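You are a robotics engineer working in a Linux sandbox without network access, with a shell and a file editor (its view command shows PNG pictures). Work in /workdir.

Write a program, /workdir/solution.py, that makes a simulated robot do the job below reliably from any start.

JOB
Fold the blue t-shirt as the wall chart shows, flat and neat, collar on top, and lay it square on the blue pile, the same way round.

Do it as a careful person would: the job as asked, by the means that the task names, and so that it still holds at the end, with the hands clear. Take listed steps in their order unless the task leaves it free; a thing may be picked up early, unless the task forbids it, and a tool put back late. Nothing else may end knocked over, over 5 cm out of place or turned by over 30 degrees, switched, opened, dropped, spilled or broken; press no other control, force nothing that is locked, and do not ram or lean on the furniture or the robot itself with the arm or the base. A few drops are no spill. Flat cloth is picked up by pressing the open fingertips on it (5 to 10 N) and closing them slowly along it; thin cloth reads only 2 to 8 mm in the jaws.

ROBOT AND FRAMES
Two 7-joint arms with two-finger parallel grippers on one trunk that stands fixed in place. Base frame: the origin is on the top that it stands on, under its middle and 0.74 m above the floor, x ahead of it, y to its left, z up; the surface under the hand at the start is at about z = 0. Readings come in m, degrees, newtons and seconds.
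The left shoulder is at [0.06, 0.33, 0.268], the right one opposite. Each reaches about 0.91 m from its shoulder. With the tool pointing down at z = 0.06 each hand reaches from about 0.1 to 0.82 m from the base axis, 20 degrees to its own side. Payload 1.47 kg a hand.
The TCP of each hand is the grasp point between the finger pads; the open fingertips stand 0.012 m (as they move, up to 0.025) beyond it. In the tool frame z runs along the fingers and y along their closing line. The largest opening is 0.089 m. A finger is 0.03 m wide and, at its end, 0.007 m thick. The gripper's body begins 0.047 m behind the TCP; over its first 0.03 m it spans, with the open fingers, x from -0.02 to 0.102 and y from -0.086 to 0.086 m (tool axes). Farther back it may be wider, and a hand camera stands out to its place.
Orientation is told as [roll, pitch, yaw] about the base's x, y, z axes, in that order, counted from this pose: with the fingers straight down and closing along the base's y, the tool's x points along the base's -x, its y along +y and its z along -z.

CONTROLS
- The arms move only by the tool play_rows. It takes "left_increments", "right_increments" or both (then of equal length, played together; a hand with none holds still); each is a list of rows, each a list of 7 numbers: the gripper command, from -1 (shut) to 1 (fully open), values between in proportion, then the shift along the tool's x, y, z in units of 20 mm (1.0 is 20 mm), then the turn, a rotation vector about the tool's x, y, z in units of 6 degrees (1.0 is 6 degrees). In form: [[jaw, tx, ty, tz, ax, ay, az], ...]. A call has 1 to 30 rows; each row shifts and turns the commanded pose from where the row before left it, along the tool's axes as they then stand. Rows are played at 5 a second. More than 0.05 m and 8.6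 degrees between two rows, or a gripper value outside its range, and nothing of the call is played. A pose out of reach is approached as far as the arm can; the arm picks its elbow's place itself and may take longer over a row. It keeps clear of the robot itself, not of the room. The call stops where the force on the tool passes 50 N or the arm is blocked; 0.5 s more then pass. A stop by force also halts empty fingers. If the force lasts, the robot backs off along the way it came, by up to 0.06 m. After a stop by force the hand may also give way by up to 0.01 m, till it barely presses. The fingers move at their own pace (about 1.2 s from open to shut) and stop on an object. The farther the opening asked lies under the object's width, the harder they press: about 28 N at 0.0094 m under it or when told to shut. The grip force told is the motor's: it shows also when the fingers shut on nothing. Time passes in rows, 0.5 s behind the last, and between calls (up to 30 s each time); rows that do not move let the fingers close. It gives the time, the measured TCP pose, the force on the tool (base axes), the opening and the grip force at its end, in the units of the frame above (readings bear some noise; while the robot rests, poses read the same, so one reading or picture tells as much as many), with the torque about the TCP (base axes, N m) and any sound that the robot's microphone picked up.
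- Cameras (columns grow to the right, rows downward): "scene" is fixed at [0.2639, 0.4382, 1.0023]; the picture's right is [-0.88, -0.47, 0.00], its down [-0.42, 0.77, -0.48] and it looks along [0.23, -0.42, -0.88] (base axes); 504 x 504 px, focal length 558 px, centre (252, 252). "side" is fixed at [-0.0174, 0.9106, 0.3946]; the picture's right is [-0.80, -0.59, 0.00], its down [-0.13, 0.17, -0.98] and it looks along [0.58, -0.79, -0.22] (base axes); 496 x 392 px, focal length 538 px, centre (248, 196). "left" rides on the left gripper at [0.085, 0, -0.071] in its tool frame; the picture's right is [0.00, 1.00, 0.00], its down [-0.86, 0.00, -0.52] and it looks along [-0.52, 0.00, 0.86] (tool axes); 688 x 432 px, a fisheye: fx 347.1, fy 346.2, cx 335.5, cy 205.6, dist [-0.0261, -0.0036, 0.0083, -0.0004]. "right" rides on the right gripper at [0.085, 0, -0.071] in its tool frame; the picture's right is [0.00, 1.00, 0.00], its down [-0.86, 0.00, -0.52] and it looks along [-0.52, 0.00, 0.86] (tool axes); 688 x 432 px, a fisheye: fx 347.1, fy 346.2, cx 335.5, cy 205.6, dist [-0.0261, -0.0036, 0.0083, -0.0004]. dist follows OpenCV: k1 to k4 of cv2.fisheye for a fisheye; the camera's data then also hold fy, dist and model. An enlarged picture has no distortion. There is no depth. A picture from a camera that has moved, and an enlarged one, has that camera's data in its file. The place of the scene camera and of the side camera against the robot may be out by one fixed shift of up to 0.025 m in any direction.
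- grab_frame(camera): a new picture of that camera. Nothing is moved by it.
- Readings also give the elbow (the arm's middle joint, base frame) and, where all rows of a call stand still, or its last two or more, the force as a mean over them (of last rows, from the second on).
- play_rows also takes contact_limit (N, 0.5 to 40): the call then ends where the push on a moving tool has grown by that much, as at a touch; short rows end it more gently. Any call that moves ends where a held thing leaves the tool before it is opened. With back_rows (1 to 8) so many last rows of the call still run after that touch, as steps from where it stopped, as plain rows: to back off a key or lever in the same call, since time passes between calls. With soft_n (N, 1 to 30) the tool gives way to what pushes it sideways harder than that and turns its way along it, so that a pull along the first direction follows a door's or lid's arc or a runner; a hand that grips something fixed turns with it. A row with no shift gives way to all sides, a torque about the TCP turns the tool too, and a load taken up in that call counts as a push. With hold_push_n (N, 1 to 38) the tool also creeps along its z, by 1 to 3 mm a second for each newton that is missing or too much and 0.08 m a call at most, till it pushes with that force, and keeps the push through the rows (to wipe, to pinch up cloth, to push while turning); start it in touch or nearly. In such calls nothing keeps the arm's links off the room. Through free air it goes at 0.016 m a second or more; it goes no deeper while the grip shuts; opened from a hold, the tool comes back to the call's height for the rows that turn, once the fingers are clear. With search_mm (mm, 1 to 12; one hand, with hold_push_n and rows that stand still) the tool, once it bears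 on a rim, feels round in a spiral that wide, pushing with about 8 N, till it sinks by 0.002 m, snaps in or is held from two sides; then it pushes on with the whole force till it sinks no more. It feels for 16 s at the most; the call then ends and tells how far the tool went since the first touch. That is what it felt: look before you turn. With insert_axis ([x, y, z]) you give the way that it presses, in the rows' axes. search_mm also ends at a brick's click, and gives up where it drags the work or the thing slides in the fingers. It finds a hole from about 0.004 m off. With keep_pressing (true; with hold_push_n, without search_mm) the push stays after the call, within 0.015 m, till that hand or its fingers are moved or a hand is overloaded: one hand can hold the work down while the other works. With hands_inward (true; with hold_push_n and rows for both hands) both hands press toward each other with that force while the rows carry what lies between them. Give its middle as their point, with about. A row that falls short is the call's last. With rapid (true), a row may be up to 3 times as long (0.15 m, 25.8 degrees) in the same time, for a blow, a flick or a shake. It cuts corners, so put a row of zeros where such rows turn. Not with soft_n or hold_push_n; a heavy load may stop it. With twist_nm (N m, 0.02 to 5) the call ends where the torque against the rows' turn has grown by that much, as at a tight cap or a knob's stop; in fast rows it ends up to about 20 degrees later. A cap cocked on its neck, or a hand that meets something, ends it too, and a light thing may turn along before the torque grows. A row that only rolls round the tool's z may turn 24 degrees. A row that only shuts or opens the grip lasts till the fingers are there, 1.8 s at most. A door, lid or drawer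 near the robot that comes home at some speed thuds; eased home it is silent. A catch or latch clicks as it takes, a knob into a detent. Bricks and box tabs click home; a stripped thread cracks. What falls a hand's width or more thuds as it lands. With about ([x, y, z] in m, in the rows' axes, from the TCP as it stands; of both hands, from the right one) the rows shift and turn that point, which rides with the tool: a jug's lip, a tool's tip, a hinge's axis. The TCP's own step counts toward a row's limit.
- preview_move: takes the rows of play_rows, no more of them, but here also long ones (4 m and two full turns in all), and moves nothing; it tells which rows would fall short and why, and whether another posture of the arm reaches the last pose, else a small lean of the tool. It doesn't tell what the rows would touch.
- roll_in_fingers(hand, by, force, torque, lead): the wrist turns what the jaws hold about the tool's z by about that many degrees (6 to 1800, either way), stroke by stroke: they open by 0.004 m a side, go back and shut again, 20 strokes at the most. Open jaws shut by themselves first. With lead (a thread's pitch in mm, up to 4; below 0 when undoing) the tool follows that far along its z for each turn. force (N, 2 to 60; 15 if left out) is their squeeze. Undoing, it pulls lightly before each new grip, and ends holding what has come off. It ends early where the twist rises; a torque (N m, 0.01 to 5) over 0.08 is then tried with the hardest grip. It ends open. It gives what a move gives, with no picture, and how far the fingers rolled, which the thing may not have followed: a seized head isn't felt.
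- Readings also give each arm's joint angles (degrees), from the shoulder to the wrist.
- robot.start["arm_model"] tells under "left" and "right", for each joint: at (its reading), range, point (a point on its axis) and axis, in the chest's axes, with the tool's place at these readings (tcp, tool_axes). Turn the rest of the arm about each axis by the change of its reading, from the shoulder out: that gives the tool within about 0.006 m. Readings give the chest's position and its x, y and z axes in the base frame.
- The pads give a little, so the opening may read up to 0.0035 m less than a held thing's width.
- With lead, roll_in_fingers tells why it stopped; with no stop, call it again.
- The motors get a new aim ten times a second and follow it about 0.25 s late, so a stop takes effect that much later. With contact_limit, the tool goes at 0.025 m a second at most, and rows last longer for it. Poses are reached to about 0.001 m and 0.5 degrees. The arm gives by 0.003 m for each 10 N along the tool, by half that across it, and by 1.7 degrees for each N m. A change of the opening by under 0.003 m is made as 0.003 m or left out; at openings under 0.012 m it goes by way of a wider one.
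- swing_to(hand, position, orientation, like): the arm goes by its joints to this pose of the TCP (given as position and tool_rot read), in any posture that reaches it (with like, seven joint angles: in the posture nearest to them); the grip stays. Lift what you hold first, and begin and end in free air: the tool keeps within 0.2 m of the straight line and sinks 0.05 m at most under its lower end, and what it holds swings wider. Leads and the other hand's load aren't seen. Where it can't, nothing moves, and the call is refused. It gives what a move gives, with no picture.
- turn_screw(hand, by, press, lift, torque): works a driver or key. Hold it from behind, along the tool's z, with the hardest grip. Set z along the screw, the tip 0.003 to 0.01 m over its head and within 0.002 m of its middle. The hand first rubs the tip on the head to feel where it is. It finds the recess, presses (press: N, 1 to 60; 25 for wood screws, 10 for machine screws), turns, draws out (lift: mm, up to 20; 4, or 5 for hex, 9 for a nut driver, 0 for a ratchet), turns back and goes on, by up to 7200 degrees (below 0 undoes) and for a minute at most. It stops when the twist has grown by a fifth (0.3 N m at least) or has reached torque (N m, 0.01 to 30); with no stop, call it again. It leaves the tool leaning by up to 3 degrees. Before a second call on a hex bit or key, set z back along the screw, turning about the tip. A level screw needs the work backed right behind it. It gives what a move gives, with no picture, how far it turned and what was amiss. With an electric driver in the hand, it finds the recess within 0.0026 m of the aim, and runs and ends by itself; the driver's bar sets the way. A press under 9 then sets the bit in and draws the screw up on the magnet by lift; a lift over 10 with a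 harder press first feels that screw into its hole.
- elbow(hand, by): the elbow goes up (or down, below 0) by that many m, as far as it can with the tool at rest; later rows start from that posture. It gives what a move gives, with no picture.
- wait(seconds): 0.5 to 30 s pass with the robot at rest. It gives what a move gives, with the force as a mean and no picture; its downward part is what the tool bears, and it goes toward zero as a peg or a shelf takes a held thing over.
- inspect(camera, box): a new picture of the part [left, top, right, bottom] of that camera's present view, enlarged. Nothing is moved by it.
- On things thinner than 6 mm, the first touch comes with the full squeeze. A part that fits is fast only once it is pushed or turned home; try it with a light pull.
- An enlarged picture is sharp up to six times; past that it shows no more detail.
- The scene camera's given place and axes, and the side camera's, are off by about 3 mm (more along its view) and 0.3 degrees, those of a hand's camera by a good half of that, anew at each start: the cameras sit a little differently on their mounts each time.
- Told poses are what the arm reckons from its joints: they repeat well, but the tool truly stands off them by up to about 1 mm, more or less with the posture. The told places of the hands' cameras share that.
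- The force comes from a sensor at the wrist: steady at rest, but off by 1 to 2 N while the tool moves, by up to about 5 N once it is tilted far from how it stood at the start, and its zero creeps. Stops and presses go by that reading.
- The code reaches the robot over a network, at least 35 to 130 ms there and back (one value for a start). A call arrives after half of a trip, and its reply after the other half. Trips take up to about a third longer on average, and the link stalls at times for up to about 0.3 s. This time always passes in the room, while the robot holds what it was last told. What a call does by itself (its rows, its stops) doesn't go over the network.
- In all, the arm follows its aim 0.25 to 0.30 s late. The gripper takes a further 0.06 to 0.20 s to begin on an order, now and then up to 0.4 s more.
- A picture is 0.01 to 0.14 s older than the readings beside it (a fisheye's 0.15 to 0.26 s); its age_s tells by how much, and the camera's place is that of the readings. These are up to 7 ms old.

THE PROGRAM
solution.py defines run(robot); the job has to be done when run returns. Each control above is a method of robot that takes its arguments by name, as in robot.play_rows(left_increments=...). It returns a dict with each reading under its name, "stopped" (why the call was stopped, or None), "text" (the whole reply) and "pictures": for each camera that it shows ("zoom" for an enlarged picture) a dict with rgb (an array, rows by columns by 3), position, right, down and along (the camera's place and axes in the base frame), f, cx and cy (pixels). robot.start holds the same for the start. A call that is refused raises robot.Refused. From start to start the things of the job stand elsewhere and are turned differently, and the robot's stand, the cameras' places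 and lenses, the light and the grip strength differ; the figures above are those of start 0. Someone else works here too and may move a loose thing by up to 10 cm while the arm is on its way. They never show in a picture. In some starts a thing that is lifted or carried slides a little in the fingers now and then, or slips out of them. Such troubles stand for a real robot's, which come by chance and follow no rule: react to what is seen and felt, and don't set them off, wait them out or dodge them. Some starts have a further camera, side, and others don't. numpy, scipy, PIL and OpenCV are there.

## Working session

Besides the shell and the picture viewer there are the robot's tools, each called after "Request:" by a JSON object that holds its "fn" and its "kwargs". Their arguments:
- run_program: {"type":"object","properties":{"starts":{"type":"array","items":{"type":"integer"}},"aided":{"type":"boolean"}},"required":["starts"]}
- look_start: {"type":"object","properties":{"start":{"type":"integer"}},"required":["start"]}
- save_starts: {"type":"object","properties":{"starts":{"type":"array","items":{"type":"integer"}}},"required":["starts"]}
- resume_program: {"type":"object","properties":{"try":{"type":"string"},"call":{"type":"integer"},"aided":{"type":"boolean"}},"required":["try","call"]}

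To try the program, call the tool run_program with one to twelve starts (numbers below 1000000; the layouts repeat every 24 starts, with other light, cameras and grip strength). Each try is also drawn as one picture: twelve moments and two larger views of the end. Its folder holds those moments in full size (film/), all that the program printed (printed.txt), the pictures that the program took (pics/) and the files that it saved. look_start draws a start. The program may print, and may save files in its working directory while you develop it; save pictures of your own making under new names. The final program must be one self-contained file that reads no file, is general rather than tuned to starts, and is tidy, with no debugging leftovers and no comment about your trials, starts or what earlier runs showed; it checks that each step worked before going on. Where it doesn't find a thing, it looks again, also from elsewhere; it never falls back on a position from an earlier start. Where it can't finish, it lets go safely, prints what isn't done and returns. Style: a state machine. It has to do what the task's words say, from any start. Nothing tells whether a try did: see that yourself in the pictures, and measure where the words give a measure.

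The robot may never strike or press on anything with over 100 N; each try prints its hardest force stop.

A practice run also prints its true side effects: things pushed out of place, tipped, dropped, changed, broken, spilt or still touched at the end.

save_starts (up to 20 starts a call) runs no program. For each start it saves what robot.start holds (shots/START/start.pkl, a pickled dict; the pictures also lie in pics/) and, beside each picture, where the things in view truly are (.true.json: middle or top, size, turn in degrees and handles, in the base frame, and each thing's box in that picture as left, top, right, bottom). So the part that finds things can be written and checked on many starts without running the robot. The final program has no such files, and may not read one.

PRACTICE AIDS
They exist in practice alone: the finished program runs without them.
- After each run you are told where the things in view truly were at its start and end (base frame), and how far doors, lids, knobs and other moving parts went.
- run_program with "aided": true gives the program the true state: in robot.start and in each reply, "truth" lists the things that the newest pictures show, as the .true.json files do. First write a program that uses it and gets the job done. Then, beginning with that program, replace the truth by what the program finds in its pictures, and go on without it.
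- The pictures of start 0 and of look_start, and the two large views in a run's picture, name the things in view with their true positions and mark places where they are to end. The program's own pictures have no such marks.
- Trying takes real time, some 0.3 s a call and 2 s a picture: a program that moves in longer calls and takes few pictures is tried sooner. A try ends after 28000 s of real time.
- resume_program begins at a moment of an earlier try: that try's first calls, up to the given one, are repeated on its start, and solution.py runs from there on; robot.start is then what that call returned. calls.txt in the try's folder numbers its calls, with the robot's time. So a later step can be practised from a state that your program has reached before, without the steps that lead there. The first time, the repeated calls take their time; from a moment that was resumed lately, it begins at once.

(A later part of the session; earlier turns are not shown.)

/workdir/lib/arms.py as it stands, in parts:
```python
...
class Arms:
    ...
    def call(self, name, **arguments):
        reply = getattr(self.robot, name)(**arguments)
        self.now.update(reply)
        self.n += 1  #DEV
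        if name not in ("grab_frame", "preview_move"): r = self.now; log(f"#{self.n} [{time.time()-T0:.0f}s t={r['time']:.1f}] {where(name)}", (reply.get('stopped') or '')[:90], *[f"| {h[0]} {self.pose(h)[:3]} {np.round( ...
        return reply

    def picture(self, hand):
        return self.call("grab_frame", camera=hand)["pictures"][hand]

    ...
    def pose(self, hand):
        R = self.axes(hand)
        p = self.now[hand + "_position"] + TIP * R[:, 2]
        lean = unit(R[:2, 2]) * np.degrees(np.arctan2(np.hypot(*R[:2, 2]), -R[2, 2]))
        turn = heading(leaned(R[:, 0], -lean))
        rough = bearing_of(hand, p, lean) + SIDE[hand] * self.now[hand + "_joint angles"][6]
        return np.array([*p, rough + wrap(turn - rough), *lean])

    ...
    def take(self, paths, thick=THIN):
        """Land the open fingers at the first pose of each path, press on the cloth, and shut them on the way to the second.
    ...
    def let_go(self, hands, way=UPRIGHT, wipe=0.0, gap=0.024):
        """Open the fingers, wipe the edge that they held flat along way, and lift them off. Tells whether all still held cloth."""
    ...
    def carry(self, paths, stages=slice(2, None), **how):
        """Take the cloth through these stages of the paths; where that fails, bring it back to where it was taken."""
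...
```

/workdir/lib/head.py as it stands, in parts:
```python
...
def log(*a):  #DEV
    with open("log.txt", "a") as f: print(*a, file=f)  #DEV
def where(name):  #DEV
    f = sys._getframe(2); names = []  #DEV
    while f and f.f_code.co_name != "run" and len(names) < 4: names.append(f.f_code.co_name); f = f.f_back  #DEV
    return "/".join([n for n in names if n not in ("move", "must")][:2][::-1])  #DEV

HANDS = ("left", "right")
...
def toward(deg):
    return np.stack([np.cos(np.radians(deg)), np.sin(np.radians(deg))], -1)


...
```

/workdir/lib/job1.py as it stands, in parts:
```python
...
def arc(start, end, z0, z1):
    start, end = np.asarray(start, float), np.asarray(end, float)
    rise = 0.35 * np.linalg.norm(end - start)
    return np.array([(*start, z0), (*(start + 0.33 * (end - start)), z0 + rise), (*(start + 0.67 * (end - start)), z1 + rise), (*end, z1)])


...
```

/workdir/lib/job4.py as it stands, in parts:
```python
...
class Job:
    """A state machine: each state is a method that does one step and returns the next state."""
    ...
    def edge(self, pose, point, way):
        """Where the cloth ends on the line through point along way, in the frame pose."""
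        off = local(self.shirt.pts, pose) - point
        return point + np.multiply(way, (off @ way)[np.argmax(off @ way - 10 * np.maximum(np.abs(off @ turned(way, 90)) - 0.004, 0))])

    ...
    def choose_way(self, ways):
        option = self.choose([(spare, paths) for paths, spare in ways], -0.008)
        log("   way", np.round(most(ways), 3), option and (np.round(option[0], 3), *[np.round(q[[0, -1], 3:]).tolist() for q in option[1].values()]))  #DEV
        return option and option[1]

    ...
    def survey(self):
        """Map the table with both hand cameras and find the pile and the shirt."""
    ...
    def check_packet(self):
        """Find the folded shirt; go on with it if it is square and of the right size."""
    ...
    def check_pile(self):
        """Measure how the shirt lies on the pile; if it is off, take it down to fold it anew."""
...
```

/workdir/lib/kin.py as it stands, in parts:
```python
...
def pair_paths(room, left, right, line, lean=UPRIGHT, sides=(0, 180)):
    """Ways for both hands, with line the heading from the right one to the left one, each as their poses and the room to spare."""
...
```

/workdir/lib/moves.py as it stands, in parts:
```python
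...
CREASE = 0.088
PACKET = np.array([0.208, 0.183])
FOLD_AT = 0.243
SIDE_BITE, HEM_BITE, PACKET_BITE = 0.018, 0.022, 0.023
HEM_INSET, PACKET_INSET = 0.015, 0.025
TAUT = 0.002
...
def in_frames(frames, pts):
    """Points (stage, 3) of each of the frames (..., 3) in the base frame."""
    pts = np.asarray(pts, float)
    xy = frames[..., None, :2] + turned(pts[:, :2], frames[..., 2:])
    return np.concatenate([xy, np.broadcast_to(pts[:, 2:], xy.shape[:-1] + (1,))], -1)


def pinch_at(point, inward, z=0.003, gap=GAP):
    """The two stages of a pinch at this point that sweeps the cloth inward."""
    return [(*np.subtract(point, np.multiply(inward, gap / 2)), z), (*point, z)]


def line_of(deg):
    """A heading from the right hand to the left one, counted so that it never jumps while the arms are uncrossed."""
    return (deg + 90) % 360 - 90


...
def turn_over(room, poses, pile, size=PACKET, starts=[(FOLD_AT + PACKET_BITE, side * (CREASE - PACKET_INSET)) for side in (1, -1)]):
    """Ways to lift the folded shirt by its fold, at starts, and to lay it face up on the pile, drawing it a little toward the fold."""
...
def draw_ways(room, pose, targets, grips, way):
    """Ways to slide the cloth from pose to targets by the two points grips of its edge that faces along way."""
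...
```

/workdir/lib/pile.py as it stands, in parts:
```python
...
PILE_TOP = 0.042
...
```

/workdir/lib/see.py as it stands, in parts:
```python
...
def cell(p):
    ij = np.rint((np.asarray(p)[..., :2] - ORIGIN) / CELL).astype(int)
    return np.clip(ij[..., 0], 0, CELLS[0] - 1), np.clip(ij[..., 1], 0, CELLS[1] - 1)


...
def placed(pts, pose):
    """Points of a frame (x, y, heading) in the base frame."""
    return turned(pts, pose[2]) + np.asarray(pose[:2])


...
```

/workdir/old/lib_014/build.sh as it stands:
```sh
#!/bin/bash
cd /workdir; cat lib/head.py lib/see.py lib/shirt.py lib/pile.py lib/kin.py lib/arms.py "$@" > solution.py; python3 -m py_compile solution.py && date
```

```bash
cd /workdir; cat lib/moves.py lib/pile.py lib/build.sh; sed -n 1,60p lib/exp.py
```

```text
ANY_SIDE = (0, 90, 180, 270)
HEM_FOLD = 0
ALL_FOLDS = (1, -1, HEM_FOLD)
CREASE = 0.088
PACKET = np.array([0.208, 0.183])
FOLD_AT = 0.243
SIDE_BITE, HEM_BITE, PACKET_BITE = 0.018, 0.022, 0.023
HEM_INSET, PACKET_INSET = 0.015, 0.025
TAUT = 0.002
DRAW_LAG = 0.012


def in_frames(frames, pts):
    """Points (stage, 3) of each of the frames (..., 3) in the base frame."""
    pts = np.asarray(pts, float)
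    xy = frames[..., None, :2] + turned(pts[:, :2], frames[..., 2:])
    return np.concatenate([xy, np.broadcast_to(pts[:, 2:], xy.shape[:-1] + (1,))], -1)


def pinch_at(point, inward, z=0.003, gap=GAP):
    """The two stages of a pinch at this point that sweeps the cloth inward."""
    return [(*np.subtract(point, np.multiply(inward, gap / 2)), z), (*point, z)]


def line_of(deg):
    """A heading from the right hand to the left one, counted so that it never jumps while the arms are uncrossed."""
    return (deg + 90) % 360 - 90


def lay_stages(hang, drag=0.04):
    """The way of a hand that lays cloth of this length down along x, ending at the origin."""
    return np.array([(hang + drag + 0.02, 0, hang + 0.02), (0.05, 0, 0.035), (0, 0, 0.012)])


def cover(polygon):
    """Points on the rim of a shape and inside it."""
    rim = resample(np.asarray(polygon, float), 0.035, closed=True)
    return np.vstack([rim, polygon, (rim[::2] + rim.mean(0)) / 2, (3 * rim[1::2] + rim.mean(0)) / 4, rim.mean(0)])


def overall(must, *wishes):
    """One score from the room that a move leaves and the room left for what is to follow."""
    terms = np.minimum([must, *wishes], 0.03)
    return terms.min(0) + 0.1 * terms.sum(0) - (must < 0.003)


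def graspable(room, frames, point, middle):
    """The room left with the left hand pinching at this point of the frames, toward x = middle, and the right one at its mirror image."""
    stages = np.array(pinch_at(point, unit([middle - point[0], -point[1]])))
    left, right = (in_frames(frames, stages * [1, side, 1]) for side in (1, -1))
    return most(pair_paths(room, left, right, frames[..., 2:] + 90 * np.sign(point[1]), sides=ANY_SIDE))


def either_hand(room, a, b, line, lean=UPRIGHT):
    """Ways for the hands along a and b, whichever takes which; line is the heading from b to a."""
    line = line + np.zeros(a.shape[:-1])
    return pair_paths(room, a, b, line, lean) + pair_paths(room, b, a, line + 180, lean)


def side_fold(room, poses, side, starts=((0.02, BODY - SIDE_BITE), (0.31, 0.175)), ends=(0.042, -0.012)):
    """Ways to take one side of the shirt by hem and sleeve, at starts, and to lay it over as far as ends."""
    arcs = []
    for (u, v), end in zip(starts, ends):
        rise = 0.35 * (v - end)
        over = [(u, side * (v + share * (end - v)), z) for share, z in ((0.33, 0.003 + rise), (0.67, 0.011 + rise), (1, 0.011))]
        arcs.append(in_frames(poses, pinch_at((u, side * v), (0, -side)) + over))
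    return either_hand(room, arcs[1], arcs[0], poses[..., 2:])


def hem_fold(room, poses, starts=((HEM_BITE, CREASE - HEM_INSET), (HEM_BITE, HEM_INSET - CREASE)), end=(LENGTH, 0.0)):
    """Ways to take the hem by its corners, at starts, and to lay its middle on end."""
    half = (starts[0][1] - starts[1][1]) / 2 + TAUT
    arcs = []
    for (u, v), side in zip(starts, (1, -1)):
        far, to = end[0] - u, end[1] + side * half
        over = [(u + 0.004, v + side * TAUT, 0.022), (u + 0.42 * far, (v + to) / 2, 0.42 * far), (u + 0.58 * far, (v + to) / 2, 0.42 * far),
                (end[0] - 0.03, to, 0.044), (end[0], to, 0.014)]
        arcs.append(in_frames(poses, pinch_at((u, v), (1, 0), 0.004) + over))
    from_wall = np.min([room.from_tall[cell(arc[..., :1, :])] for arc in arcs], 0)
    lean = toward(poses[..., 2:]) * ((np.arange(7) < 3) * np.clip((from_wall - 0.08) * 400, 0, 7))[..., None]
    back = toward(poses[..., 2:]) * np.array([0, 0, 0, 0, 10, 25, 25])[:, None]
    return either_hand(room, *arcs, poses[..., 2:] + 90, lean) + [(paths, spare - 0.003) for paths, spare in either_hand(room, *arcs, poses[..., 2:] + 90, lean + back)]


def turn_over(room, poses, pile, size=PACKET, starts=[(FOLD_AT + PACKET_BITE, side * (CREASE - PACKET_INSET)) for side in (1, -1)]):
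    """Ways to lift the folded shirt by its fold, at starts, and to lay it face up on the pile, drawing it a little toward the fold."""
    hang = size[0] + 0.003
    high = hang + PILE_TOP + 0.035
    rest, drag = 0.008 - size[0] / 2, 0.04
    poses, pile = np.broadcast_arrays(poses, pile)
    arcs = []
    for (u, v), side in zip(starts, (1, -1)):
        wide = v + side * TAUT
        up = pinch_at((u, v), (1, 0), 0.006) + [(u + 0.01, wide, 0.025), (u + 0.55 * hang, wide, 0.7 * hang), (u + 0.75 * hang, wide, high)]
        down = [(rest + hang + drag, -wide, high), (rest + hang + drag - 0.02, -wide, PILE_TOP + hang - 0.01),
                (rest + drag + 0.03, -wide, PILE_TOP + 0.054), (rest, -wide, PILE_TOP + 0.014)]
        arcs.append(np.concatenate([in_frames(poses, up), in_frames(pile, down)], -2))
    lines = np.where(np.arange(9) < 5, line_of(poses[..., 2:] - 90), line_of(pile[..., 2:] + 90))
    return pair_paths(room, *arcs[::-1], lines)


def draw_ways(room, pose, targets, grips, way):
    """Ways to slide the cloth from pose to targets by the two points grips of its edge that faces along way."""
    middle = np.array([LENGTH / 2, 0])
    shares, heights = np.array([0, 0, 0.03, 0.5, 0.97, 1]), np.array([0.004, 0.004, 0.014, 0.014, 0.014, 0.01])
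    ahead = np.outer([GAP / 2, 0, 0, DRAW_LAG, DRAW_LAG, DRAW_LAG], way)
    turn = pose[2] + shares * wrap(targets[:, 2:] - pose[2])
    centre = placed(middle, pose) + shares[:, None] * (targets[:, None, :2] + turned(middle, targets[:, 2:]) - placed(middle, pose))
    a, b = (np.dstack([centre + turned(grip + ahead - middle, turn), heights + 0 * turn]) for grip in np.asarray(grips))
    return either_hand(room, a, b, turn + heading(np.subtract(*grips)))


def middle_of(poses):
    return poses[..., :2] + LENGTH / 2 * toward(poses[..., 2])


def merit(ways):
    """What a step is worth, from the room that its best way leaves: 0 at best."""
    spare = most(ways)
    return 0.6 * (np.clip(spare, 0, 0.022) - 0.022) - 0.2 * (spare < 0.003)


def without(folds, fold):
    return tuple(other for other in folds if other != fold)


def shape_with(folds):
    """The shirt's outline while these folds are still to be made: a side (1 is along its y, -1 against it) or the hem."""
    if not folds:
        return rectangle(PACKET) + [FOLD_AT + PACKET[0] / 2, 0]
    return np.clip(WHOLE, [0, -0.205 if -1 in folds else -CREASE], [LENGTH, 0.205 if 1 in folds else CREASE])


class Hold:
    """The shirt as it hangs from two points of its pattern: x runs down, y toward the left hand's point."""

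    def __init__(self, left, right):
        self.middle, self.across = (left + right) / 2, unit(left - right)
        self.sense = np.sign((np.array([LENGTH / 2, 0]) - self.middle) @ turned(self.across, -90))
        self.down = turned(self.across, -90) * self.sense

    def __call__(self, pts):
        return (pts - self.middle) @ np.array([self.down, self.across]).T

    def laid(self, frames, side):
        """Poses of the pattern once it is laid in the frames, the left hand on this side of their x."""
        origin = frames[..., :2] + turned(self(np.zeros(2)) * [1, side], frames[..., 2])
        return np.concatenate([origin, wrap(frames[..., 2:] + heading([self.down[0], side * self.across[0]]))], -1)

    def frames(self, poses, side):
        """The frames in which to lay the shirt for its pattern to get these poses."""
        own = self.laid(np.zeros(3), side)
        turn = poses[..., 2] - own[2]
        return np.concatenate([poses[..., :2] - turned(own[:2], turn), turn[..., None]], -1)


class Table:
    """Where cloth can lie, and the berths: poses in which the shirt can be folded and turned onto the pile.

    berths holds, for each set of folds still to be made, poses and their worth, the best first.
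    """

    def __init__(self, room, pile):
        self.room, self.pile = room, pile
        room.put_pile(placed(rectangle(FOLDED + 0.015), pile))
        self.home = np.array([0.36, 0.05])
        self.berths = {}
        for folds in ((), (HEM_FOLD,), (1, HEM_FOLD), (-1, HEM_FOLD), ALL_FOLDS):
            reached = [(hand, (u, 0), 0.7) for hand in HANDS for u in (shape_with(folds)[:, 0].min(), 0.31)]
            poses, _ = self.spots(shape_with(folds), np.arange(60, 301, 10.0), reached, keep=40)
            worth = np.concatenate([self.worth(part, folds) for part in np.array_split(poses, 1 + len(poses) // 200)])
            best = np.argsort(-worth)[:160]
            self.berths[folds] = poses[best], worth[best]
            log("BERTHS", folds, len(poses), *[f"{poses[k]} {worth[k]:.3f} |" for k in best[[0, 20, -1]]])  #DEV
        self.home = middle_of(self.berths[ALL_FOLDS][0][0])

    def worth(self, poses, folds):
        """What the steps still to do are worth, 0 at best, if the next one is made with the shirt face down in these poses."""
        merits = {fold: merit(side_fold(self.room, poses, fold) if fold != HEM_FOLD else hem_fold(self.room, poses)) for fold in folds}
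        last = merit(turn_over(self.room, poses, self.pile))

        def onward(folds):
            if not folds:
                return last
            rests = {fold: without(folds, fold) for fold in without(folds, HEM_FOLD) or folds}
            return np.max([merits[fold] + np.maximum(onward(rest), self.after_draw(poses, rest)) for fold, rest in rests.items()], 0)

        fit = self.fit(shape_with(folds), poses)
        return onward(folds) + 1.5 * (np.minimum(fit, 0.01) - 0.01) + 0.1 * (fit - 0.03)

    def after_draw(self, poses, folds):
        """The best worth that sliding the shirt from these poses to a berth leads to."""
        berths, worth = self.berths[folds]
        far = length(middle_of(poses)[..., None, :] - middle_of(berths))[..., 0]
        return (worth - (0.012 if folds else 0.03) - 0.03 * far - 3e-4 * np.abs(wrap(poses[..., 2:] - berths[:, 2]))).max(-1)

    def fit(self, shape, frames):
        """The room that a shape has in each of the frames, less a little for lying far from the best berth."""
        off = length(frames[..., :2] + turned(np.mean(shape, 0), frames[..., 2]) - self.home)[..., 0]
        return np.minimum(self.room.free[cell(frames[..., None, :2] + turned(cover(shape), frames[..., 2:]))].min(-1), 0.03) - 0.1 * np.maximum(off - 0.12, 0)

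    def spots(self, shape, headings, reached, keep=10):
        """For each heading the frames in which a shape has most room, and that room.

        reached lists hands, the points of the frame that they have to get to, and how far they may stretch for it.
        """
        xy = GRID[::10, ::10][self.room.free[::10, ::10] > 0]
        frames = np.concatenate([np.broadcast_to(xy, (len(headings), *xy.shape)), np.broadcast_to(np.reshape(headings, (-1, 1, 1)), (len(headings), len(xy), 1))], -1)
        fit = rank = np.array([self.fit(shape, row) for row in frames])
        for hand, point, far in reached:
            p = frames[..., :2] + turned(point, frames[..., 2])
            d = length(p - SHOULDER[hand][:2])[..., 0]
            rank = np.min([rank, 0.5 * (far - d), d - 0.12, length(p)[..., 0] - 0.07, self.room.from_tall[cell(p)] - 0.025], 0)
        rank = rank - 0.03 * length(frames[..., :2] + turned(np.mean(shape, 0), frames[..., 2]) - self.home)[..., 0]
        best = np.arange(len(headings))[:, None], np.argsort(-rank, 1)[:, :keep]
        good = rank[best] > rank.max() - 0.07
        return frames[best][good], fit[best][good]




PRINT_ON_PILE = np.array([-0.037, 0.004])
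WORD_SLANT = 1.5
PILE_TOP = 0.042


def prints(view):
    """Poses of the whole chest prints in view: the middle of the gold word, heading for the red star."""
    found = []
    for piece in pieces(grown(view.gold, 0.008)):
        word = GRID[piece & view.gold]
        if not 0.0017 < len(word) * CELL**2 < 0.0042:
            continue
        middle = word.mean(0)
        star = GRID[view.red]
        star = star[np.abs(length(star - middle)[:, 0] - 0.042) < 0.016]
        if len(star) > 30:
            short = np.linalg.eigh(np.cov(word.T))[1][:, 0]
            found.append(np.array([*middle, heading(short * np.sign(short @ (star.mean(0) - middle))) - WORD_SLANT]))
    return found


def find_pile(view, last=None):
    best = None
    for pose in prints(view):
        pose[:2] = placed(-PRINT_ON_PILE, pose)
        inside, around = (filled(placed(rectangle(FOLDED + more), pose)) for more in (-0.03, 0.09))
        score = view.cloth[inside].mean() - view.cloth[around & ~grown(inside, 0.035)].mean()
        if last is not None:
            score += 1 - np.linalg.norm(pose[:2] - last[:2]) / 0.12
        if score > 0.6 and (best is None or score > best[0]):
            best = score, pose
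    return last if best is None else best[1]


def shadow_of(pose, eye):
    """The cells of a view from eye that the pile hides."""
    foot = placed(rectangle(FOLDED + 0.026), pose)
    top = eye[:2] + (foot - eye[:2]) * eye[2] / (eye[2] - PILE_TOP)
    return filled(cv2.convexHull(np.vstack([foot, top]).astype(np.float32))[:, 0])
#!/bin/bash
cd /workdir; cat lib/head.py lib/see.py lib/shirt.py lib/pile.py lib/kin.py lib/moves.py lib/arms.py "$@" > solution.py; python3 -m py_compile solution.py && date

import json, glob
def load_pic(f):
    c = json.load(open(f + '.json')); c['rgb'] = cv2.imread(f + '.png')[..., ::-1].copy(); return c

class Exp(Job):
    def restore(self, run, first, pose):
        pics = [load_pic(f'/workdir/runs/{run}/pics/{n}') for n in first]
        view = View(pics); self.pile = find_pile(View(pics, self.pile_top - 0.004))
        hidden = shadow_of(self.pile, self.pile_top, np.array([0.34, 0.18, 0.56]))
        cloth = view.cloth & ~hidden & grown(view.bare & (length(GRID - [0.34, 0.18])[..., 0] < 0.33), 0.12)
        self.room = Room(view, pieces(ndimage.binary_opening(cloth))[0] | hidden)
        self.pose = np.array(pose)

    def snap(self, tag, hands=(), at=None):
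        A = self.arms
        for hand in hands: cv2.imwrite(f'x{A.n:03d}_{tag}_{hand}.jpg', A.picture(hand)['rgb'][:420, 100:580, ::-1])
        at = np.mean([A.pose(h)[:3] for h in HANDS], 0) * [1, 1, 0.55] if at is None else at
        for cam in ('side', 'scene'):
            try:
                c = self.fixed.get(cam) or A.call('grab_frame', camera=cam)['pictures'][cam]
            except A.robot.Refused: continue
            self.fixed[cam] = c
            q = (at - np.array(c['position'])) @ np.array([c['right'], c['down'], c['along']]).T
            u, v, r = c['cx'] + c['f'] * q[0] / q[2], c['cy'] + c['f'] * q[1] / q[2], c['f'] * 0.2 / q[2]
            H, W = c['rgb'].shape[:2]
            box = [int(np.clip(x, 0, m)) for x, m in zip((u - r, v - r, u + r, v + r), (W, H, W, H))]
            if box[2] - box[0] < 30 or box[3] - box[1] < 30: continue
            cv2.imwrite(f'x{A.n:03d}_{tag}_{cam}.jpg', A.call('inspect', camera=cam, box=box)['pictures']['zoom']['rgb'][..., ::-1])
    fixed = {}

    def grab(self, paths, inward, gap, share=1.0, push=7.0):
        A = self.arms
        shifts = {}
        for hand, q in paths.items():
            closing = toward(q[0, 3] + 90)
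            shifts[hand] = np.r_[closing * np.clip(2 * closing @ inward[hand], -1, 1) * share, -abs(np.sin(np.radians(closing @ q[0, 4:])))] * gap / 2
        A.move({"left": [*REST["left"], 0, 0, 0]}, tag="level")
        A.spin({hand: at_rest(hand, q[0])[3] for hand, q in paths.items()})
        down = {hand: q[0] - np.r_[shifts[hand], 0, 0, 0] for hand, q in paths.items()}
        self.carry({hand: [q + HOVER, q + HOVER / 4] for hand, q in down.items()}, "over", gap=gap)
        self.carry(down, "down", step=0.012)
        s = np.r_[0, 0, np.linspace(0, 1, 6)]
        rows = {hand + "_increments": A.rows(hand, A.pose(hand) + s[:, None] * np.r_[shift, 0, 0, 0], gap * (1 - s)) for hand, shift in shifts.items()}
        A.gap.update({hand: 0.0 for hand in shifts})
        A.call("play_rows", "pinch", hold_push_n=push, **rows)

    def release(self, way, far, gap=0.02, rise=0.004):
        A = self.arms
        ways = {}
        for hand in HANDS:
            q = A.pose(hand)
            ways[hand] = q + np.r_[way * gap / 2, 0, 0, 0, 0]
        A.move(ways, gap=gap, tag="open")
        for hand in HANDS:
            q = A.pose(hand) + np.r_[way * far, rise, 0, 0, 0]
            ways[hand] = [q, q + np.r_[way * 0.01, 0.03, 0, 0, 0], q + HOVER]
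        A.move(ways, step=0.025, tag="away")

    def edge(self, pose, v, sign):
```

```bash
cd /workdir; cat lib/see.py lib/shirt.py; ls runs; cat runs/016_start29/calls.txt | sed -n 150,185p; cat runs/018_start57/calls.txt | sed -n 135,175p
```

```text
CELL = 0.002
ORIGIN = np.array([0.0, -0.55])
CELLS = (430, 650)
GRID = np.moveaxis(np.mgrid[:CELLS[0], :CELLS[1]], 0, -1) * CELL + ORIGIN
FINGER_ROW = 246


def cell(p):
    ij = np.rint((np.asarray(p)[..., :2] - ORIGIN) / CELL).astype(int)
    return np.clip(ij[..., 0], 0, CELLS[0] - 1), np.clip(ij[..., 1], 0, CELLS[1] - 1)


def turned(pts, deg):
    c, s = np.cos(np.radians(deg)), np.sin(np.radians(deg))
    pts = np.asarray(pts, float)
    return np.stack([pts[..., 0] * c - pts[..., 1] * s, pts[..., 0] * s + pts[..., 1] * c], -1)


def placed(pts, pose):
    """Points of a frame (x, y, heading) in the base frame."""
    return turned(pts, pose[2]) + np.asarray(pose[:2])


def local(pts, pose):
    return turned(np.asarray(pts) - np.asarray(pose[:2]), -pose[2])


def distance_to(mask):
    return cv2.distanceTransform((~mask).astype(np.uint8), cv2.DIST_L2, 5) * CELL


def signed_distance(mask):
    return distance_to(mask) - distance_to(~mask)


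def grown(mask, by):
    return distance_to(mask) <= by


def shrunk(mask, by):
    return distance_to(~mask) > by


def pieces(mask):
    """The connected parts of a mask, largest first."""
    _, labels, stats, _ = cv2.connectedComponentsWithStats(mask.astype(np.uint8))
    return [labels == k + 1 for k in np.argsort(-stats[1:, 4])[:12]]


def area(mask):
    return float(mask.sum()) * CELL**2


class View:
    """Hand camera pictures laid on a level plane and sorted by colour."""

    def __init__(self, pictures, z=0.003):
        self.pictures = pictures
        self.rgb = np.zeros((*CELLS, 3), np.float32)
        best = np.zeros(CELLS)
        for c in pictures:
            uv = project(c, np.dstack([GRID, np.full(CELLS, z)])).astype(np.float32)
            room = np.minimum(np.minimum(uv[..., 1] - 2, FINGER_ROW - uv[..., 1]), np.minimum(uv[..., 0], c["rgb"].shape[1] - uv[..., 0]) - 2)
            top = cv2.remap(np.ascontiguousarray(c["rgb"]), uv[..., 0], uv[..., 1], cv2.INTER_LINEAR)
            self.rgb[room > best] = top[room > best]
            best = np.maximum(best, room)
        self.seen = best > 0
        r, g, b = np.moveaxis(cv2.GaussianBlur(self.rgb, (0, 0), 0.6), -1, 0)
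        navy = cv2.morphologyEx(((b > 1.35 * g + 2) & (b > 1.6 * r + 2)).astype(np.uint8), cv2.MORPH_CLOSE, np.ones((3, 3))) > 0
        core = shrunk(navy, 0.006)
        around = distance_to(core)
        warm, green, light = np.log((r + 4) / (b + 4)), np.log((g + 4) / np.sqrt((r + 4) * (b + 4))), np.log(g + 4)
        ring = self.seen & (around > 0.025) & (around < 0.08) & (GRID[..., 0] > 0.12)
        warm, green, light = (v - np.median(v[ring if ring.any() else self.seen]) for v in (warm, green, light))
        navy &= grown((warm < -1.0) & (light < -0.9), 0.005)
        gold = (warm > 0.33) & (green > 0.06) & (light > -0.9) & (around < 0.045)
        self.cloth = ndimage.binary_opening(ndimage.binary_fill_holes(ndimage.binary_closing(navy | gold, iterations=2)))
        self.gold = gold & self.cloth
        self.red = (r > 1.7 * g + 15) & self.cloth
        self.ink = self.cloth & ~navy & shrunk(self.cloth, 0.005) | self.gold
        warm, green = (cv2.GaussianBlur(v, (0, 0), 1.3) for v in (warm, green))
        glare = np.maximum((self.rgb[..., 0] - 190) / 400, np.clip(0.6 * (light - 0.1), 0, 0.07))
        self.bare = self.seen & (warm > -0.11 - glare) & (warm < 0.28) & (np.abs(green) < 0.07) & (light > -1.1)


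class Room:
    """Distances to what stands round the work, and the lean that keeps a hand off the tall things."""

    def __init__(self, bare, blue):
        floor = bare | grown(blue, 0.014)
        floor = cv2.morphologyEx(floor.astype(np.uint8), cv2.MORPH_CLOSE, np.ones((2, 2))) > 0
        floor = pieces(shrunk(floor, 0.004))[0]
        taken = grown(shrunk(~grown(floor, 0.004), 0.003), 0.003)
        from_base = np.min([length(GRID - SHOULDER[hand][:2])[..., 0] - BASE_RADIUS for hand in HANDS] + [length(GRID)[..., 0] - MAST_RADIUS], 0)
        off_robot = (GRID[..., 0] > 0.08) & (from_base > 0.045)
        tall = np.any([piece for piece in pieces(taken) if area(piece) > 0.03], 0) & off_robot
        inside = np.pad(np.ones(np.subtract(CELLS, 2), bool), 1)
        self.from_tall = signed_distance(tall)
        self.from_loose = signed_distance(taken & ~tall & off_robot | ~inside & (GRID[..., 0] > 0.03))
        self.from_any = np.minimum(signed_distance(taken | (from_base < 0) | (GRID[..., 0] < 0.03)), self.from_loose - 0.025)
        slope = np.stack(np.gradient(ndimage.gaussian_filter(self.from_tall, 5), CELL), -1)
        self.shy = -slope * np.clip((0.1 - self.from_tall) * 400, 0, 28)[..., None]
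        self.from_low = self.free = None
        self.barred = []

    def put_pile(self, outline):
        """Enter the pile: free is the room for cloth, from_low the room for fingers on the table."""
        from_pile = signed_distance(filled(outline))
        self.free, self.from_low = np.minimum(self.from_any, from_pile), np.minimum(self.from_loose, from_pile)




FLIP = np.array([1, -1])
LENGTH, BODY = 0.436, 0.157
FOLDED = np.array([0.229, 0.189])
HEM, ARMPIT, CUFF, SLEEVE, SEAM = np.array([(0, BODY), (0.255, 0.16), (0.243, 0.196), (0.321, 0.246), (0.393, 0.139)])
HALF = np.array([(0, 0), HEM, ARMPIT, CUFF, SLEEVE, (0.36, 0.195), SEAM, (0.422, 0.066), (LENGTH, 0.052), (0.425, 0.03), (0.421, 0)])
WHOLE = np.vstack([HALF[::-1] * FLIP, HALF[1:]])
WORD = np.array([0.282, 0.0])


def resample(pts, step, closed=False):
    pts = np.vstack([pts, pts[:1]]) if closed else np.asarray(pts)
    s = np.r_[0, np.cumsum(np.linalg.norm(np.diff(pts, axis=0), axis=1))]
    t = np.linspace(0, s[-1], int(s[-1] / step) + 1, endpoint=not closed)
    return np.stack([np.interp(t, s, pts[:, k]) for k in (0, 1)], -1)


def normals(pts, span):
    """Outward normals of a closed rim that runs anticlockwise."""
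    d = np.roll(pts, -span, 0) - np.roll(pts, span, 0)
    return turned(d / (length(d) + 1e-12), -90)


def filled(polygon):
    mask = np.zeros(CELLS, np.uint8)
    cv2.fillPoly(mask, [np.rint((np.asarray(polygon) - ORIGIN) / CELL).astype(np.int32)[:, ::-1]], 1)
    return mask > 0


def rectangle(size):
    return np.array([(-1, -1), (1, -1), (1, 1), (-1, 1)]) * np.asarray(size) / 2


class Pattern:
    """The rim of a flat shape, in its own frame."""

    def __init__(self, polygon):
        self.polygon = np.asarray(polygon, float)[::-1] if cv2.contourArea(np.float32(polygon), True) < 0 else np.asarray(polygon, float)
        self.pts = resample(self.polygon, 0.008, closed=True)
        self.normal = normals(self.pts, 1)
        self.outside = distance_to(filled(self.polygon + [0.2, 0.1]))

    def beyond(self, pts):
        return self.outside[cell(pts + [0.2, 0.1])]


class Outline:
    """The rim of a patch of cloth, and fits of patterns to it."""

    def __init__(self, mask):
        self.mask = mask
        rim = max(cv2.findContours(mask.astype(np.uint8), cv2.RETR_EXTERNAL, cv2.CHAIN_APPROX_NONE)[0], key=len)[:, 0, ::-1]
        rim = ndimage.gaussian_filter1d(rim * CELL + ORIGIN, 1.0, axis=0, mode="wrap")
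        if cv2.contourArea(np.float32(rim), True) < 0:
            rim = rim[::-1]
        self.pts = resample(rim, CELL, closed=True)
        self.normal = normals(self.pts, 4)
        self.pts += self.normal * CELL / 2
        index = np.full(CELLS, -1)
        index[cell(self.pts)] = np.arange(len(self.pts))
        self.nearest = index[tuple(ndimage.distance_transform_edt(index < 0, return_distances=False, return_indices=True))]
        self.area = area(mask)
        self.middle = GRID[mask].mean(0)
        self.inside = GRID[::8, ::8][mask[::8, ::8]]

    def gaps(self, pts, nrm):
        k = self.nearest[cell(pts)]
        return k, np.linalg.norm(self.pts[k] - pts, axis=-1), np.sum(self.normal[k] * nrm, -1)

    def match(self, pattern, poses, slack=0.009):
        """How well each point of a pattern's rim lies on this rim, from 0 to 1."""
        poses = np.asarray(poses)[..., None, :]
        _, d, agree = self.gaps(turned(pattern.pts, poses[..., 2]) + poses[..., :2], turned(pattern.normal, poses[..., 2]))
        return np.clip((agree - 0.6) / 0.3, 0, 1) / (1 + (d / slack) ** 3)

    def score(self, pattern, poses, slack=0.009):
        poses = np.asarray(poses)
        spill = pattern.beyond(turned(self.inside - poses[..., None, :2], -poses[..., 2:]))
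        return self.match(pattern, poses, slack).mean(-1) - np.minimum(spill / 0.03, 1).mean(-1)

    def settle(self, pattern, pose, part=slice(None)):
        """Slide a pattern, or a part of it, from pose onto the rim."""
        pose = np.array(pose, float)
        for reach in (0.025, 0.02, 0.015, 0.012, 0.01, 0.01):
            p, n = placed(pattern.pts[part], pose), turned(pattern.normal[part], pose[2])
            k, d, agree = self.gaps(p, n)
            w = (agree > 0.75) / (1 + (d / reach) ** 2) ** 2
            mid = p.mean(0)
            J = np.column_stack([n, np.sum(turned(p - mid, 90) * n, 1)])
            x = np.linalg.solve(J.T @ (J * w[:, None]) + np.diag([0.1, 0.1, 0.001]), J.T @ (w * np.sum((self.pts[k] - p) * n, 1)))
            pose = np.array([*(mid + turned(pose[:2] - mid, np.degrees(x[2])) + x[:2]), wrap(pose[2] + np.degrees(x[2]))])
        return pose

    def find(self, pattern):
        """Fits of a pattern anywhere on the rim, as score and pose, the best first."""
        p, n = self.pts[::5], self.normal[::5]
        a, m = pattern.pts[::9], pattern.normal[::9]
        turn = np.degrees(np.arctan2(n[:, 1], n[:, 0])[:, None] - np.arctan2(m[:, 1], m[:, 0])).ravel()
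        poses = np.c_[np.repeat(p, len(a), 0) - turned(np.tile(a, (len(p), 1)), turn), turn]
        poses = poses[pattern.beyond(turned(self.middle - poses[:, :2], -poses[:, 2])) == 0]
        poses = poses[np.argsort(-self.score(pattern, poses, 0.016))]
        fits = []
        while len(poses) and len(fits) < 10:
            pose = self.settle(pattern, poses[0])
            fits.append((float(self.score(pattern, pose)), pose))
            poses = poses[(np.abs(wrap(poses[:, 2] - poses[0, 2])) > 12) | (length(poses[:, :2] - poses[0, :2])[:, 0] > 0.05)]
        return sorted(fits, key=lambda fit: -fit[0])


SHIRT = Pattern(WHOLE[1:])
003_start0
004_start0
004_start17
004_start6
004_start9
005_start0
005_start10
005_start15
005_start17
005_start20
005_start27
005_start6
005_start9
006_start12
006_start13
006_start14
006_start17
006_start18
006_start23
006_start3
006_start5
006_start7
006_start9
007_start0
007_start1
007_start11
007_start16
007_start19
007_start2
007_start20
007_start21
007_start22
007_start4
007_start6
007_start8
008_start12
008_start13
008_start14
008_start17
008_start18
008_start23
008_start3
008_start5
008_start7
008_start9
009_start3
010_start18
011_start12
011_start13
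011_start14
011_start17
011_start18
011_start20
011_start23
011_start3
011_start5
011_start6
011_start7
011_start9
012_start18
013_start18
014_start18
015_start14
015_start18
015_start5
015_start9
016_start24
016_start25
016_start28
016_start29
016_start32
016_start33
016_start34
016_start35
016_start39
016_start42
016_start43
016_start45
017_start42
018_start48
018_start49
018_start50
018_start51
018_start52
018_start53
018_start54
018_start55
018_start56
018_start57
018_start60
018_start62
150 287.3 s play_rows
151 289.6 s play_rows
152 293.2 s play_rows
153 294.6 s play_rows
154 296.2 s play_rows
155 298.8 s play_rows
156 300.7 s play_rows
157 302.5 s play_rows
158 302.6 s grab_frame
159 304.3 s play_rows
160 304.4 s grab_frame
161 306.0 s play_rows
162 307.0 s play_rows
163 309.0 s play_rows
164 309.1 s grab_frame
165 310.8 s play_rows
166 310.9 s grab_frame
167 311.9 s play_rows
168 312.1 s preview_move
169 313.7 s play_rows
170 316.8 s play_rows
171 317.9 s play_rows
172 320.1 s play_rows
173 326.0 s play_rows
174 327.4 s play_rows
175 328.6 s play_rows
176 331.4 s play_rows
177 332.5 s play_rows
178 334.3 s play_rows
179 334.4 s grab_frame
180 336.1 s play_rows
181 336.2 s grab_frame
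182 337.2 s play_rows
183 337.4 s preview_move
184 338.6 s play_rows
185 341.9 s play_rows
135 246.9 s play_rows
136 249.3 s play_rows
137 254.2 s swing_to
138 256.0 s play_rows
139 257.8 s play_rows
140 257.8 s grab_frame
141 259.4 s play_rows
142 259.5 s grab_frame
143 261.3 s play_rows
144 262.3 s play_rows
145 264.2 s play_rows
146 264.3 s grab_frame
147 265.9 s play_rows
148 266.0 s grab_frame
149 266.9 s play_rows
150 267.1 s preview_move
151 268.8 s play_rows
152 271.7 s play_rows
153 272.7 s play_rows
154 275.3 s play_rows
155 281.4 s play_rows
156 282.7 s play_rows
157 283.9 s play_rows
158 286.9 s play_rows
159 288.7 s play_rows
160 290.5 s play_rows
161 290.5 s grab_frame
162 292.1 s play_rows
163 292.2 s grab_frame
164 293.3 s play_rows
```

```bash
cd /workdir; python3 - <<'EOF'
import re
s=open('lib/moves.py').read()
s=s.replace("SIDE_BITE, HEM_BITE, PACKET_BITE = 0.018, 0.022, 0.023","SIDE_BITE, HEM_BITE, PACKET_BITE = 0.018, 0.022, 0.032\nPACKET_GAP, PACKET_TILT = 0.054, 10.0")
old=s[s.index("def turn_over("):s.index("def draw_ways(")]
new='''def turn_over(room, poses, pile, size=PACKET, starts=[(FOLD_AT + PACKET_BITE, side * (CREASE - PACKET_INSET)) for side in (1, -1)]):
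    """Ways to lift the folded shirt by its fold, at starts, and to lay it face up on the pile, drawing it a little toward the fold."""
    hang = size[0] + 0.026 - PACKET_BITE
    high = hang + PILE_TOP + 0.035
    rest, drag = PACKET_BITE - 0.015 - size[0] / 2, 0.04
    poses, pile = np.broadcast_arrays(poses, pile)
    arcs = []
    for (u, v), side in zip(starts, (1, -1)):
        wide = v + side * TAUT
        up = pinch_at((u, v), (1, 0), 0.004, PACKET_GAP) + [(u + 0.01, wide, 0.025), (u + 0.55 * hang, wide, 0.7 * hang), (u + 0.75 * hang, wide, high)]
        down = [(rest + hang + drag, -wide, high), (rest + hang + drag - 0.02, -wide, PILE_TOP + hang - 0.01),
                (rest + drag + 0.03, -wide, PILE_TOP + 0.054), (rest, -wide, PILE_TOP + 0.014)]
        arcs.append(np.concatenate([in_frames(poses, up), in_frames(pile, down)], -2))
    lines = np.where(np.arange(9) < 5, line_of(poses[..., 2:] - 90), line_of(pile[..., 2:] + 90))
    return pair_paths(room, *arcs[::-1], lines, scooping(room, poses, arcs, PACKET_TILT))


'''
s=s.replace(old,new)
s=s.replace('''def hem_fold(room''','''def scooping(room, poses, arcs, most):
    """The lean along the poses that sets the outer fingers on the table when the inner ones stand on cloth, as far as the wall allows."""
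    from_wall = np.min([room.from_tall[cell(arc[..., :1, :])] for arc in arcs], 0)
    return toward(poses[..., 2:]) * ((np.arange(arcs[0].shape[-2]) < 3) * np.clip((from_wall - 0.08) * 400, 0, most))[..., None]


def hem_fold(room''')
s=s.replace('''    from_wall = np.min([room.from_tall[cell(arc[..., :1, :])] for arc in arcs], 0)
    lean = toward(poses[..., 2:]) * ((np.arange(7) < 3) * np.clip((from_wall - 0.08) * 400, 0, 7))[..., None]
''','''    lean = scooping(room, poses, arcs, 7)
''')
open('lib/moves.py','w').write(s)
EOF
cat > lib/e19.py <<'EOF'

def snap(job, tag, hands=()):
    A = job.arms
    at = np.mean([A.pose(h)[:3] for h in HANDS], 0) * [1, 1, 0.55]
    for hand in hands: cv2.imwrite(f'x{A.n:03d}_{tag}_{hand}.jpg', A.picture(hand)['rgb'][:420, 100:580, ::-1])
    for cam in ('side', 'scene'):
        try:
            c = FIXED.get(cam) or A.call('grab_frame', camera=cam)['pictures'][cam]
        except A.robot.Refused: continue
        FIXED[cam] = c
        q = (at - np.array(c['position'])) @ np.array([c['right'], c['down'], c['along']]).T
        u, v, r = c['cx'] + c['f'] * q[0] / q[2], c['cy'] + c['f'] * q[1] / q[2], c['f'] * 0.2 / q[2]
        H, W = c['rgb'].shape[:2]
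        box = [int(np.clip(x, 0, m)) for x, m in zip((u - r, v - r, u + r, v + r), (W, H, W, H))]
        if box[2] - box[0] < 30 or box[3] - box[1] < 30: continue
        cv2.imwrite(f'x{A.n:03d}_{tag}_{cam}.jpg', A.call('inspect', camera=cam, box=box)['pictures']['zoom']['rgb'][..., ::-1])
FIXED = {}

def run(robot):
  try:
    job = Job(robot); A = job.arms
    job.folds = ()
    job.survey()
    job.pose = np.array([0.369, 0.171, 182.8]); job.pose[:2] = placed((-FOLD_AT, 0), job.pose)
    job.check_packet()
    starts = [job.edge(job.pose, (FOLD_AT, side * (job.size[1] / 2 - PACKET_INSET)), (-1, 0)) + [PACKET_BITE, 0] for side in (1, -1)]
    ways = turn_over(job.room, job.pose, job.pile, job.size, starts)
    log([round(float(s), 3) for _, s in ways])
    paths = job.choose_way(ways)
    log(paths)
    A.take(paths, 0.005)
    snap(job, 'pinch', ['left'])
    A.carry(paths, slice(2, 5), ease=4, step=0.048)
    snap(job, 'hang', [])
    A.carry(paths, slice(5, None), ease=4, step=0.048)
    snap(job, 'down', [])
    A.let_go(paths, -toward(job.pile[2]), 0.008, 0.022)
    snap(job, 'off', [])
    job.check_pile()
  except Exception: import traceback; log(traceback.format_exc()); raise
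EOF
lib/build.sh lib/job4.py lib/e19.py; grep -n "PACKET\|TURN\|way\|BERTH" runs/016_start29/log.txt | tail -12; grep -n "^#16[0-9]\|^#17[0-9]" runs/016_start29/log.txt | cut -c1-220
```

```text
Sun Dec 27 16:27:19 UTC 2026
9:BERTHS 1500 [  0.54   0.11 180.  ] 0.040 0.000 0.030 | [  0.58   0.15 190.  ] 0.038 0.000 0.030 | [  0.48  -0.05 100.  ] 0.040 -0.008 0.030 |
164:   way 0.026 (np.float64(0.026), [[90.0, -10.0, 0.0], [90.0, -16.0, 10.0]], [[-90.0, -10.0, 0.0], [-84.0, 0.0, 0.0]])
180:PACKET [  0.369   0.171 182.765] moved [ 0.008 -0.009] [0.231 0.19 ] out 0.004 fill 0.945
184:   way 0.026 (np.float64(0.026), [[-87.0, 1.0, -14.0], [-79.0, 3.0, -14.0]], [[-87.0, -1.0, 14.0], [-79.0, -3.0, 14.0]])
185:TURN [  0.369   0.171 182.765] [ 0.371 -0.229 11.376]
201:   way 0.039 (np.float64(0.039), [[-83.0, 0.0, 0.0], [-79.0, 0.0, 0.0]], [[-83.0, 0.0, 0.0], [-79.0, -2.0, -0.0]])
202:TURN [ 0.301 -0.249  7.115] [ 0.371 -0.229 11.376]
232:BERTHS 1500 [  0.58   0.07 180.  ] 0.038 0.000 0.030 | [  0.52   0.05 180.  ] 0.040 0.000 0.030 | [  0.54   0.21 190.  ] 0.040 -0.001 0.017 |
177:#161 [1788s t=306.0] pictures/rest  | l [0.271 0.24  0.379] [33  0  0] F[-0.1, -0.3, -0.1] w88.8 | r [ 0.3  -0.24  0.38] [0 0 0] F[0.1, 0.0, 0.3] w88.8
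178:#162 [1790s t=307.0] rest/spin  | l [0.27 0.24 0.38] [0 0 0] F[0.3, 0.4, -0.2] w88.8 | r [ 0.3  -0.24  0.38] [0 0 0] F[0.1, 0.1, 0.2] w88.8
181:#163 [1792s t=309.0] onto_pile/pictures  | l [0.27 0.24 0.38] [0 0 0] F[0.4, 0.4, -0.2] w88.8 | r [ 0.357 -0.228  0.433] [ 0 36  0] F[0.0, -0.1, 0.3] w88.8
182:#165 [1797s t=310.8] onto_pile/pictures  | l [0.27 0.24 0.38] [0 0 0] F[0.3, 0.5, -0.3] w88.8 | r [ 0.299 -0.228  0.454] [0 8 0] F[0.0, -0.1, 0.3] w88.8
183:#167 [1800s t=311.9] pictures/rest  | l [0.27 0.24 0.38] [0 0 0] F[0.4, 0.5, -0.3] w88.8 | r [ 0.299 -0.241  0.379] [-6  0  0] F[0.4, -0.2, -0.2] w88.8
186:#169 [1804s t=313.7] take/spin  | l [0.271 0.24  0.38 ] [-106    0    0] F[0.3, 0.2, -0.3] w88.8 | r [ 0.3  -0.24  0.38] [-118    0    0] F[0.1, 0.0, 0.3] w88.8
187:#170 [1811s t=316.8] lay_packet/take  | l [0.36  0.241 0.032] [-87   0 -14] F[-0.2, 0.4, -0.3] w44.4 | r [0.366 0.101 0.032] [-87  -1  14] F[0.0, 0.0, 0.7] w45.2
188:#171 [1824s t=317.9] lay_packet/take  | l [0.362 0.241 0.01 ] [-87   1 -14] F[-0.2, 0.2, 1.3] w44.8 | r [0.37  0.101 0.01 ] [-87   0  14] F[0.1, -0.5, 4.3] w45.2
189:#172 [1860s t=320.1] lay_packet/take  | l [0.341 0.24  0.009] [-87   2 -14] F[1.7, 0.3, 5.9] w5.2 | r [0.351 0.102 0.012] [-88   0  15] F[2.1, -0.3, 8.6] w6.8
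190:#173 [2074s t=326.0] lay_packet/carry  | l [ 0.272 -0.173  0.058] [-79   3 -14] F[1.7, 0.1, 1.7] w3.6 | r [ 0.3   -0.317  0.059] [-79  -3  13] F[1.3, 1.4, 2.2] w6.4
191:#174 [2098s t=327.4] lay_packet/let_go  | l [ 0.264 -0.175  0.057] [-80   2 -14] F[0.2, 0.2, -0.1] w21.6 | r [ 0.292 -0.319  0.059] [-79  -3  13] F[0.1, 0.1, 0.4] w22.4
192:#175 [2113s t=328.6] lay_packet/let_go  | l [ 0.262 -0.166  0.143] [-80   2 -14] F[0.3, 0.3, 0.1] w21.6 | r [ 0.293 -0.328  0.145] [-79  -3  13] F[0.4, 0.0, 0.5] w22.4
193:#176 [2117s t=331.4] pictures/rest  | l [0.271 0.24  0.379] [-36   0   0] F[0.2, 0.1, -0.3] w88.8 | r [ 0.301 -0.24   0.379] [-45   0   0] F[0.3, 0.0, 0.2] w88.8
194:#177 [2119s t=332.5] rest/spin  | l [0.27  0.24  0.379] [0 0 0] F[0.3, 0.4, -0.3] w88.8 | r [ 0.301 -0.241  0.379] [0 0 0] F[0.2, -0.2, 0.3] w88.8
195:#178 [2122s t=334.3] check_pile/pictures  | l [0.271 0.24  0.38 ] [0 0 0] F[0.3, 0.4, -0.3] w88.8 | r [ 0.357 -0.228  0.433] [ 0 36  0] F[0.0, 0.0, 0.1] w88.8
```

Request:
{"fn": "resume_program", "kwargs": {"try": "016_start29", "call": 162, "aided": true}}

```text
start 29: the program ran to its end; ended at 375 s after 43 calls; force stops 0; side effects: none; picture: runs/019_start29/film.png
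truly, at the start (base frame, m): blue t-shirt middle [0.425, 0.044, 0.022], its own corners (two of the hem, then the upper outer ends) [[0.423, 0.075, 0.001], [0.402, 0.054, 0.002], [0.448, -0.009, 0.001], [0.34, 0.068, 0.006]], the middle of its top edge [0.506, 0.048, 0.012], 24% lying open; folded blue t-shirt middle [0.368, -0.229, 0.031], turned -78.0 degrees; folded blue t-shirt middle [0.379, -0.217, 0.01], turned -80.0 degrees; star paperweight middle [0.205, 0.421, 0.008], turned -82.0 degrees; heart paperweight middle [0.113, 0.421, 0.008], turned -100.0 degrees; teal mailer right lid wing middle [0.262, 0.632, 0.002], turned to 0.0 degrees (shut 90.0, open 0.0)
truly, at the end (base frame, m): blue t-shirt middle [0.347, -0.232, 0.056], its own corners (two of the hem, then the upper outer ends) [[0.39, -0.146, 0.043], [0.41, -0.272, 0.048], [0.389, -0.183, 0.065], [0.425, -0.197, 0.057]], the middle of its top edge [0.482, -0.225, 0.043], 32% lying open; folded blue t-shirt middle [0.368, -0.229, 0.031], turned -78.0 degrees; folded blue t-shirt middle [0.379, -0.217, 0.01], turned -80.0 degrees; small hour marker middle [0.303, -0.421, 0.012], turned -90.0 degrees; large hour marker middle [0.258, -0.421, 0.012], turned -90.0 degrees; small hour marker middle [0.213, -0.421, 0.012], turned -90.0 degrees; star paperweight middle [0.205, 0.421, 0.008], turned -82.0 degrees
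truly, parts that move: teal mailer right lid wing turns from 90 (shut) to 0 (open) degrees: 0 at the start, 0 to 0 on the way, 0 at the end; teal mailer right back ear turns from 90 (shut) to 0 (open) degrees: 0 at the start, 0 to 0 on the way, 0 at the end; teal mailer right inner wall turns from 90 (shut) to 0 (open) degrees: 0 at the start, 0 to 0 on the way, 0 at the end; teal mailer tuck flap turns from 90 (shut) to 0 (open) degrees: -0 at the start, -0 to -0 on the way, -0 at the end; teal mailer right wall top turns from 90 (shut) to 0 (open) degrees: 0 at the start, 0 to 0 on the way, 0 at the end; teal mailer lid turns from 90 (shut) to 0 (open) degrees: -0 at the start, -0 to -0 on the way, -0 at the end; teal mailer right outer wall turns from 90 (shut) to 0 (open) degrees: -0 at the start, -0 to -0 on the way, -0 at the end; teal mailer back wall turns from 90 (shut) to 0 (open) degrees: -0 at the start, -0 to -0 on the way, -0 at the end
```

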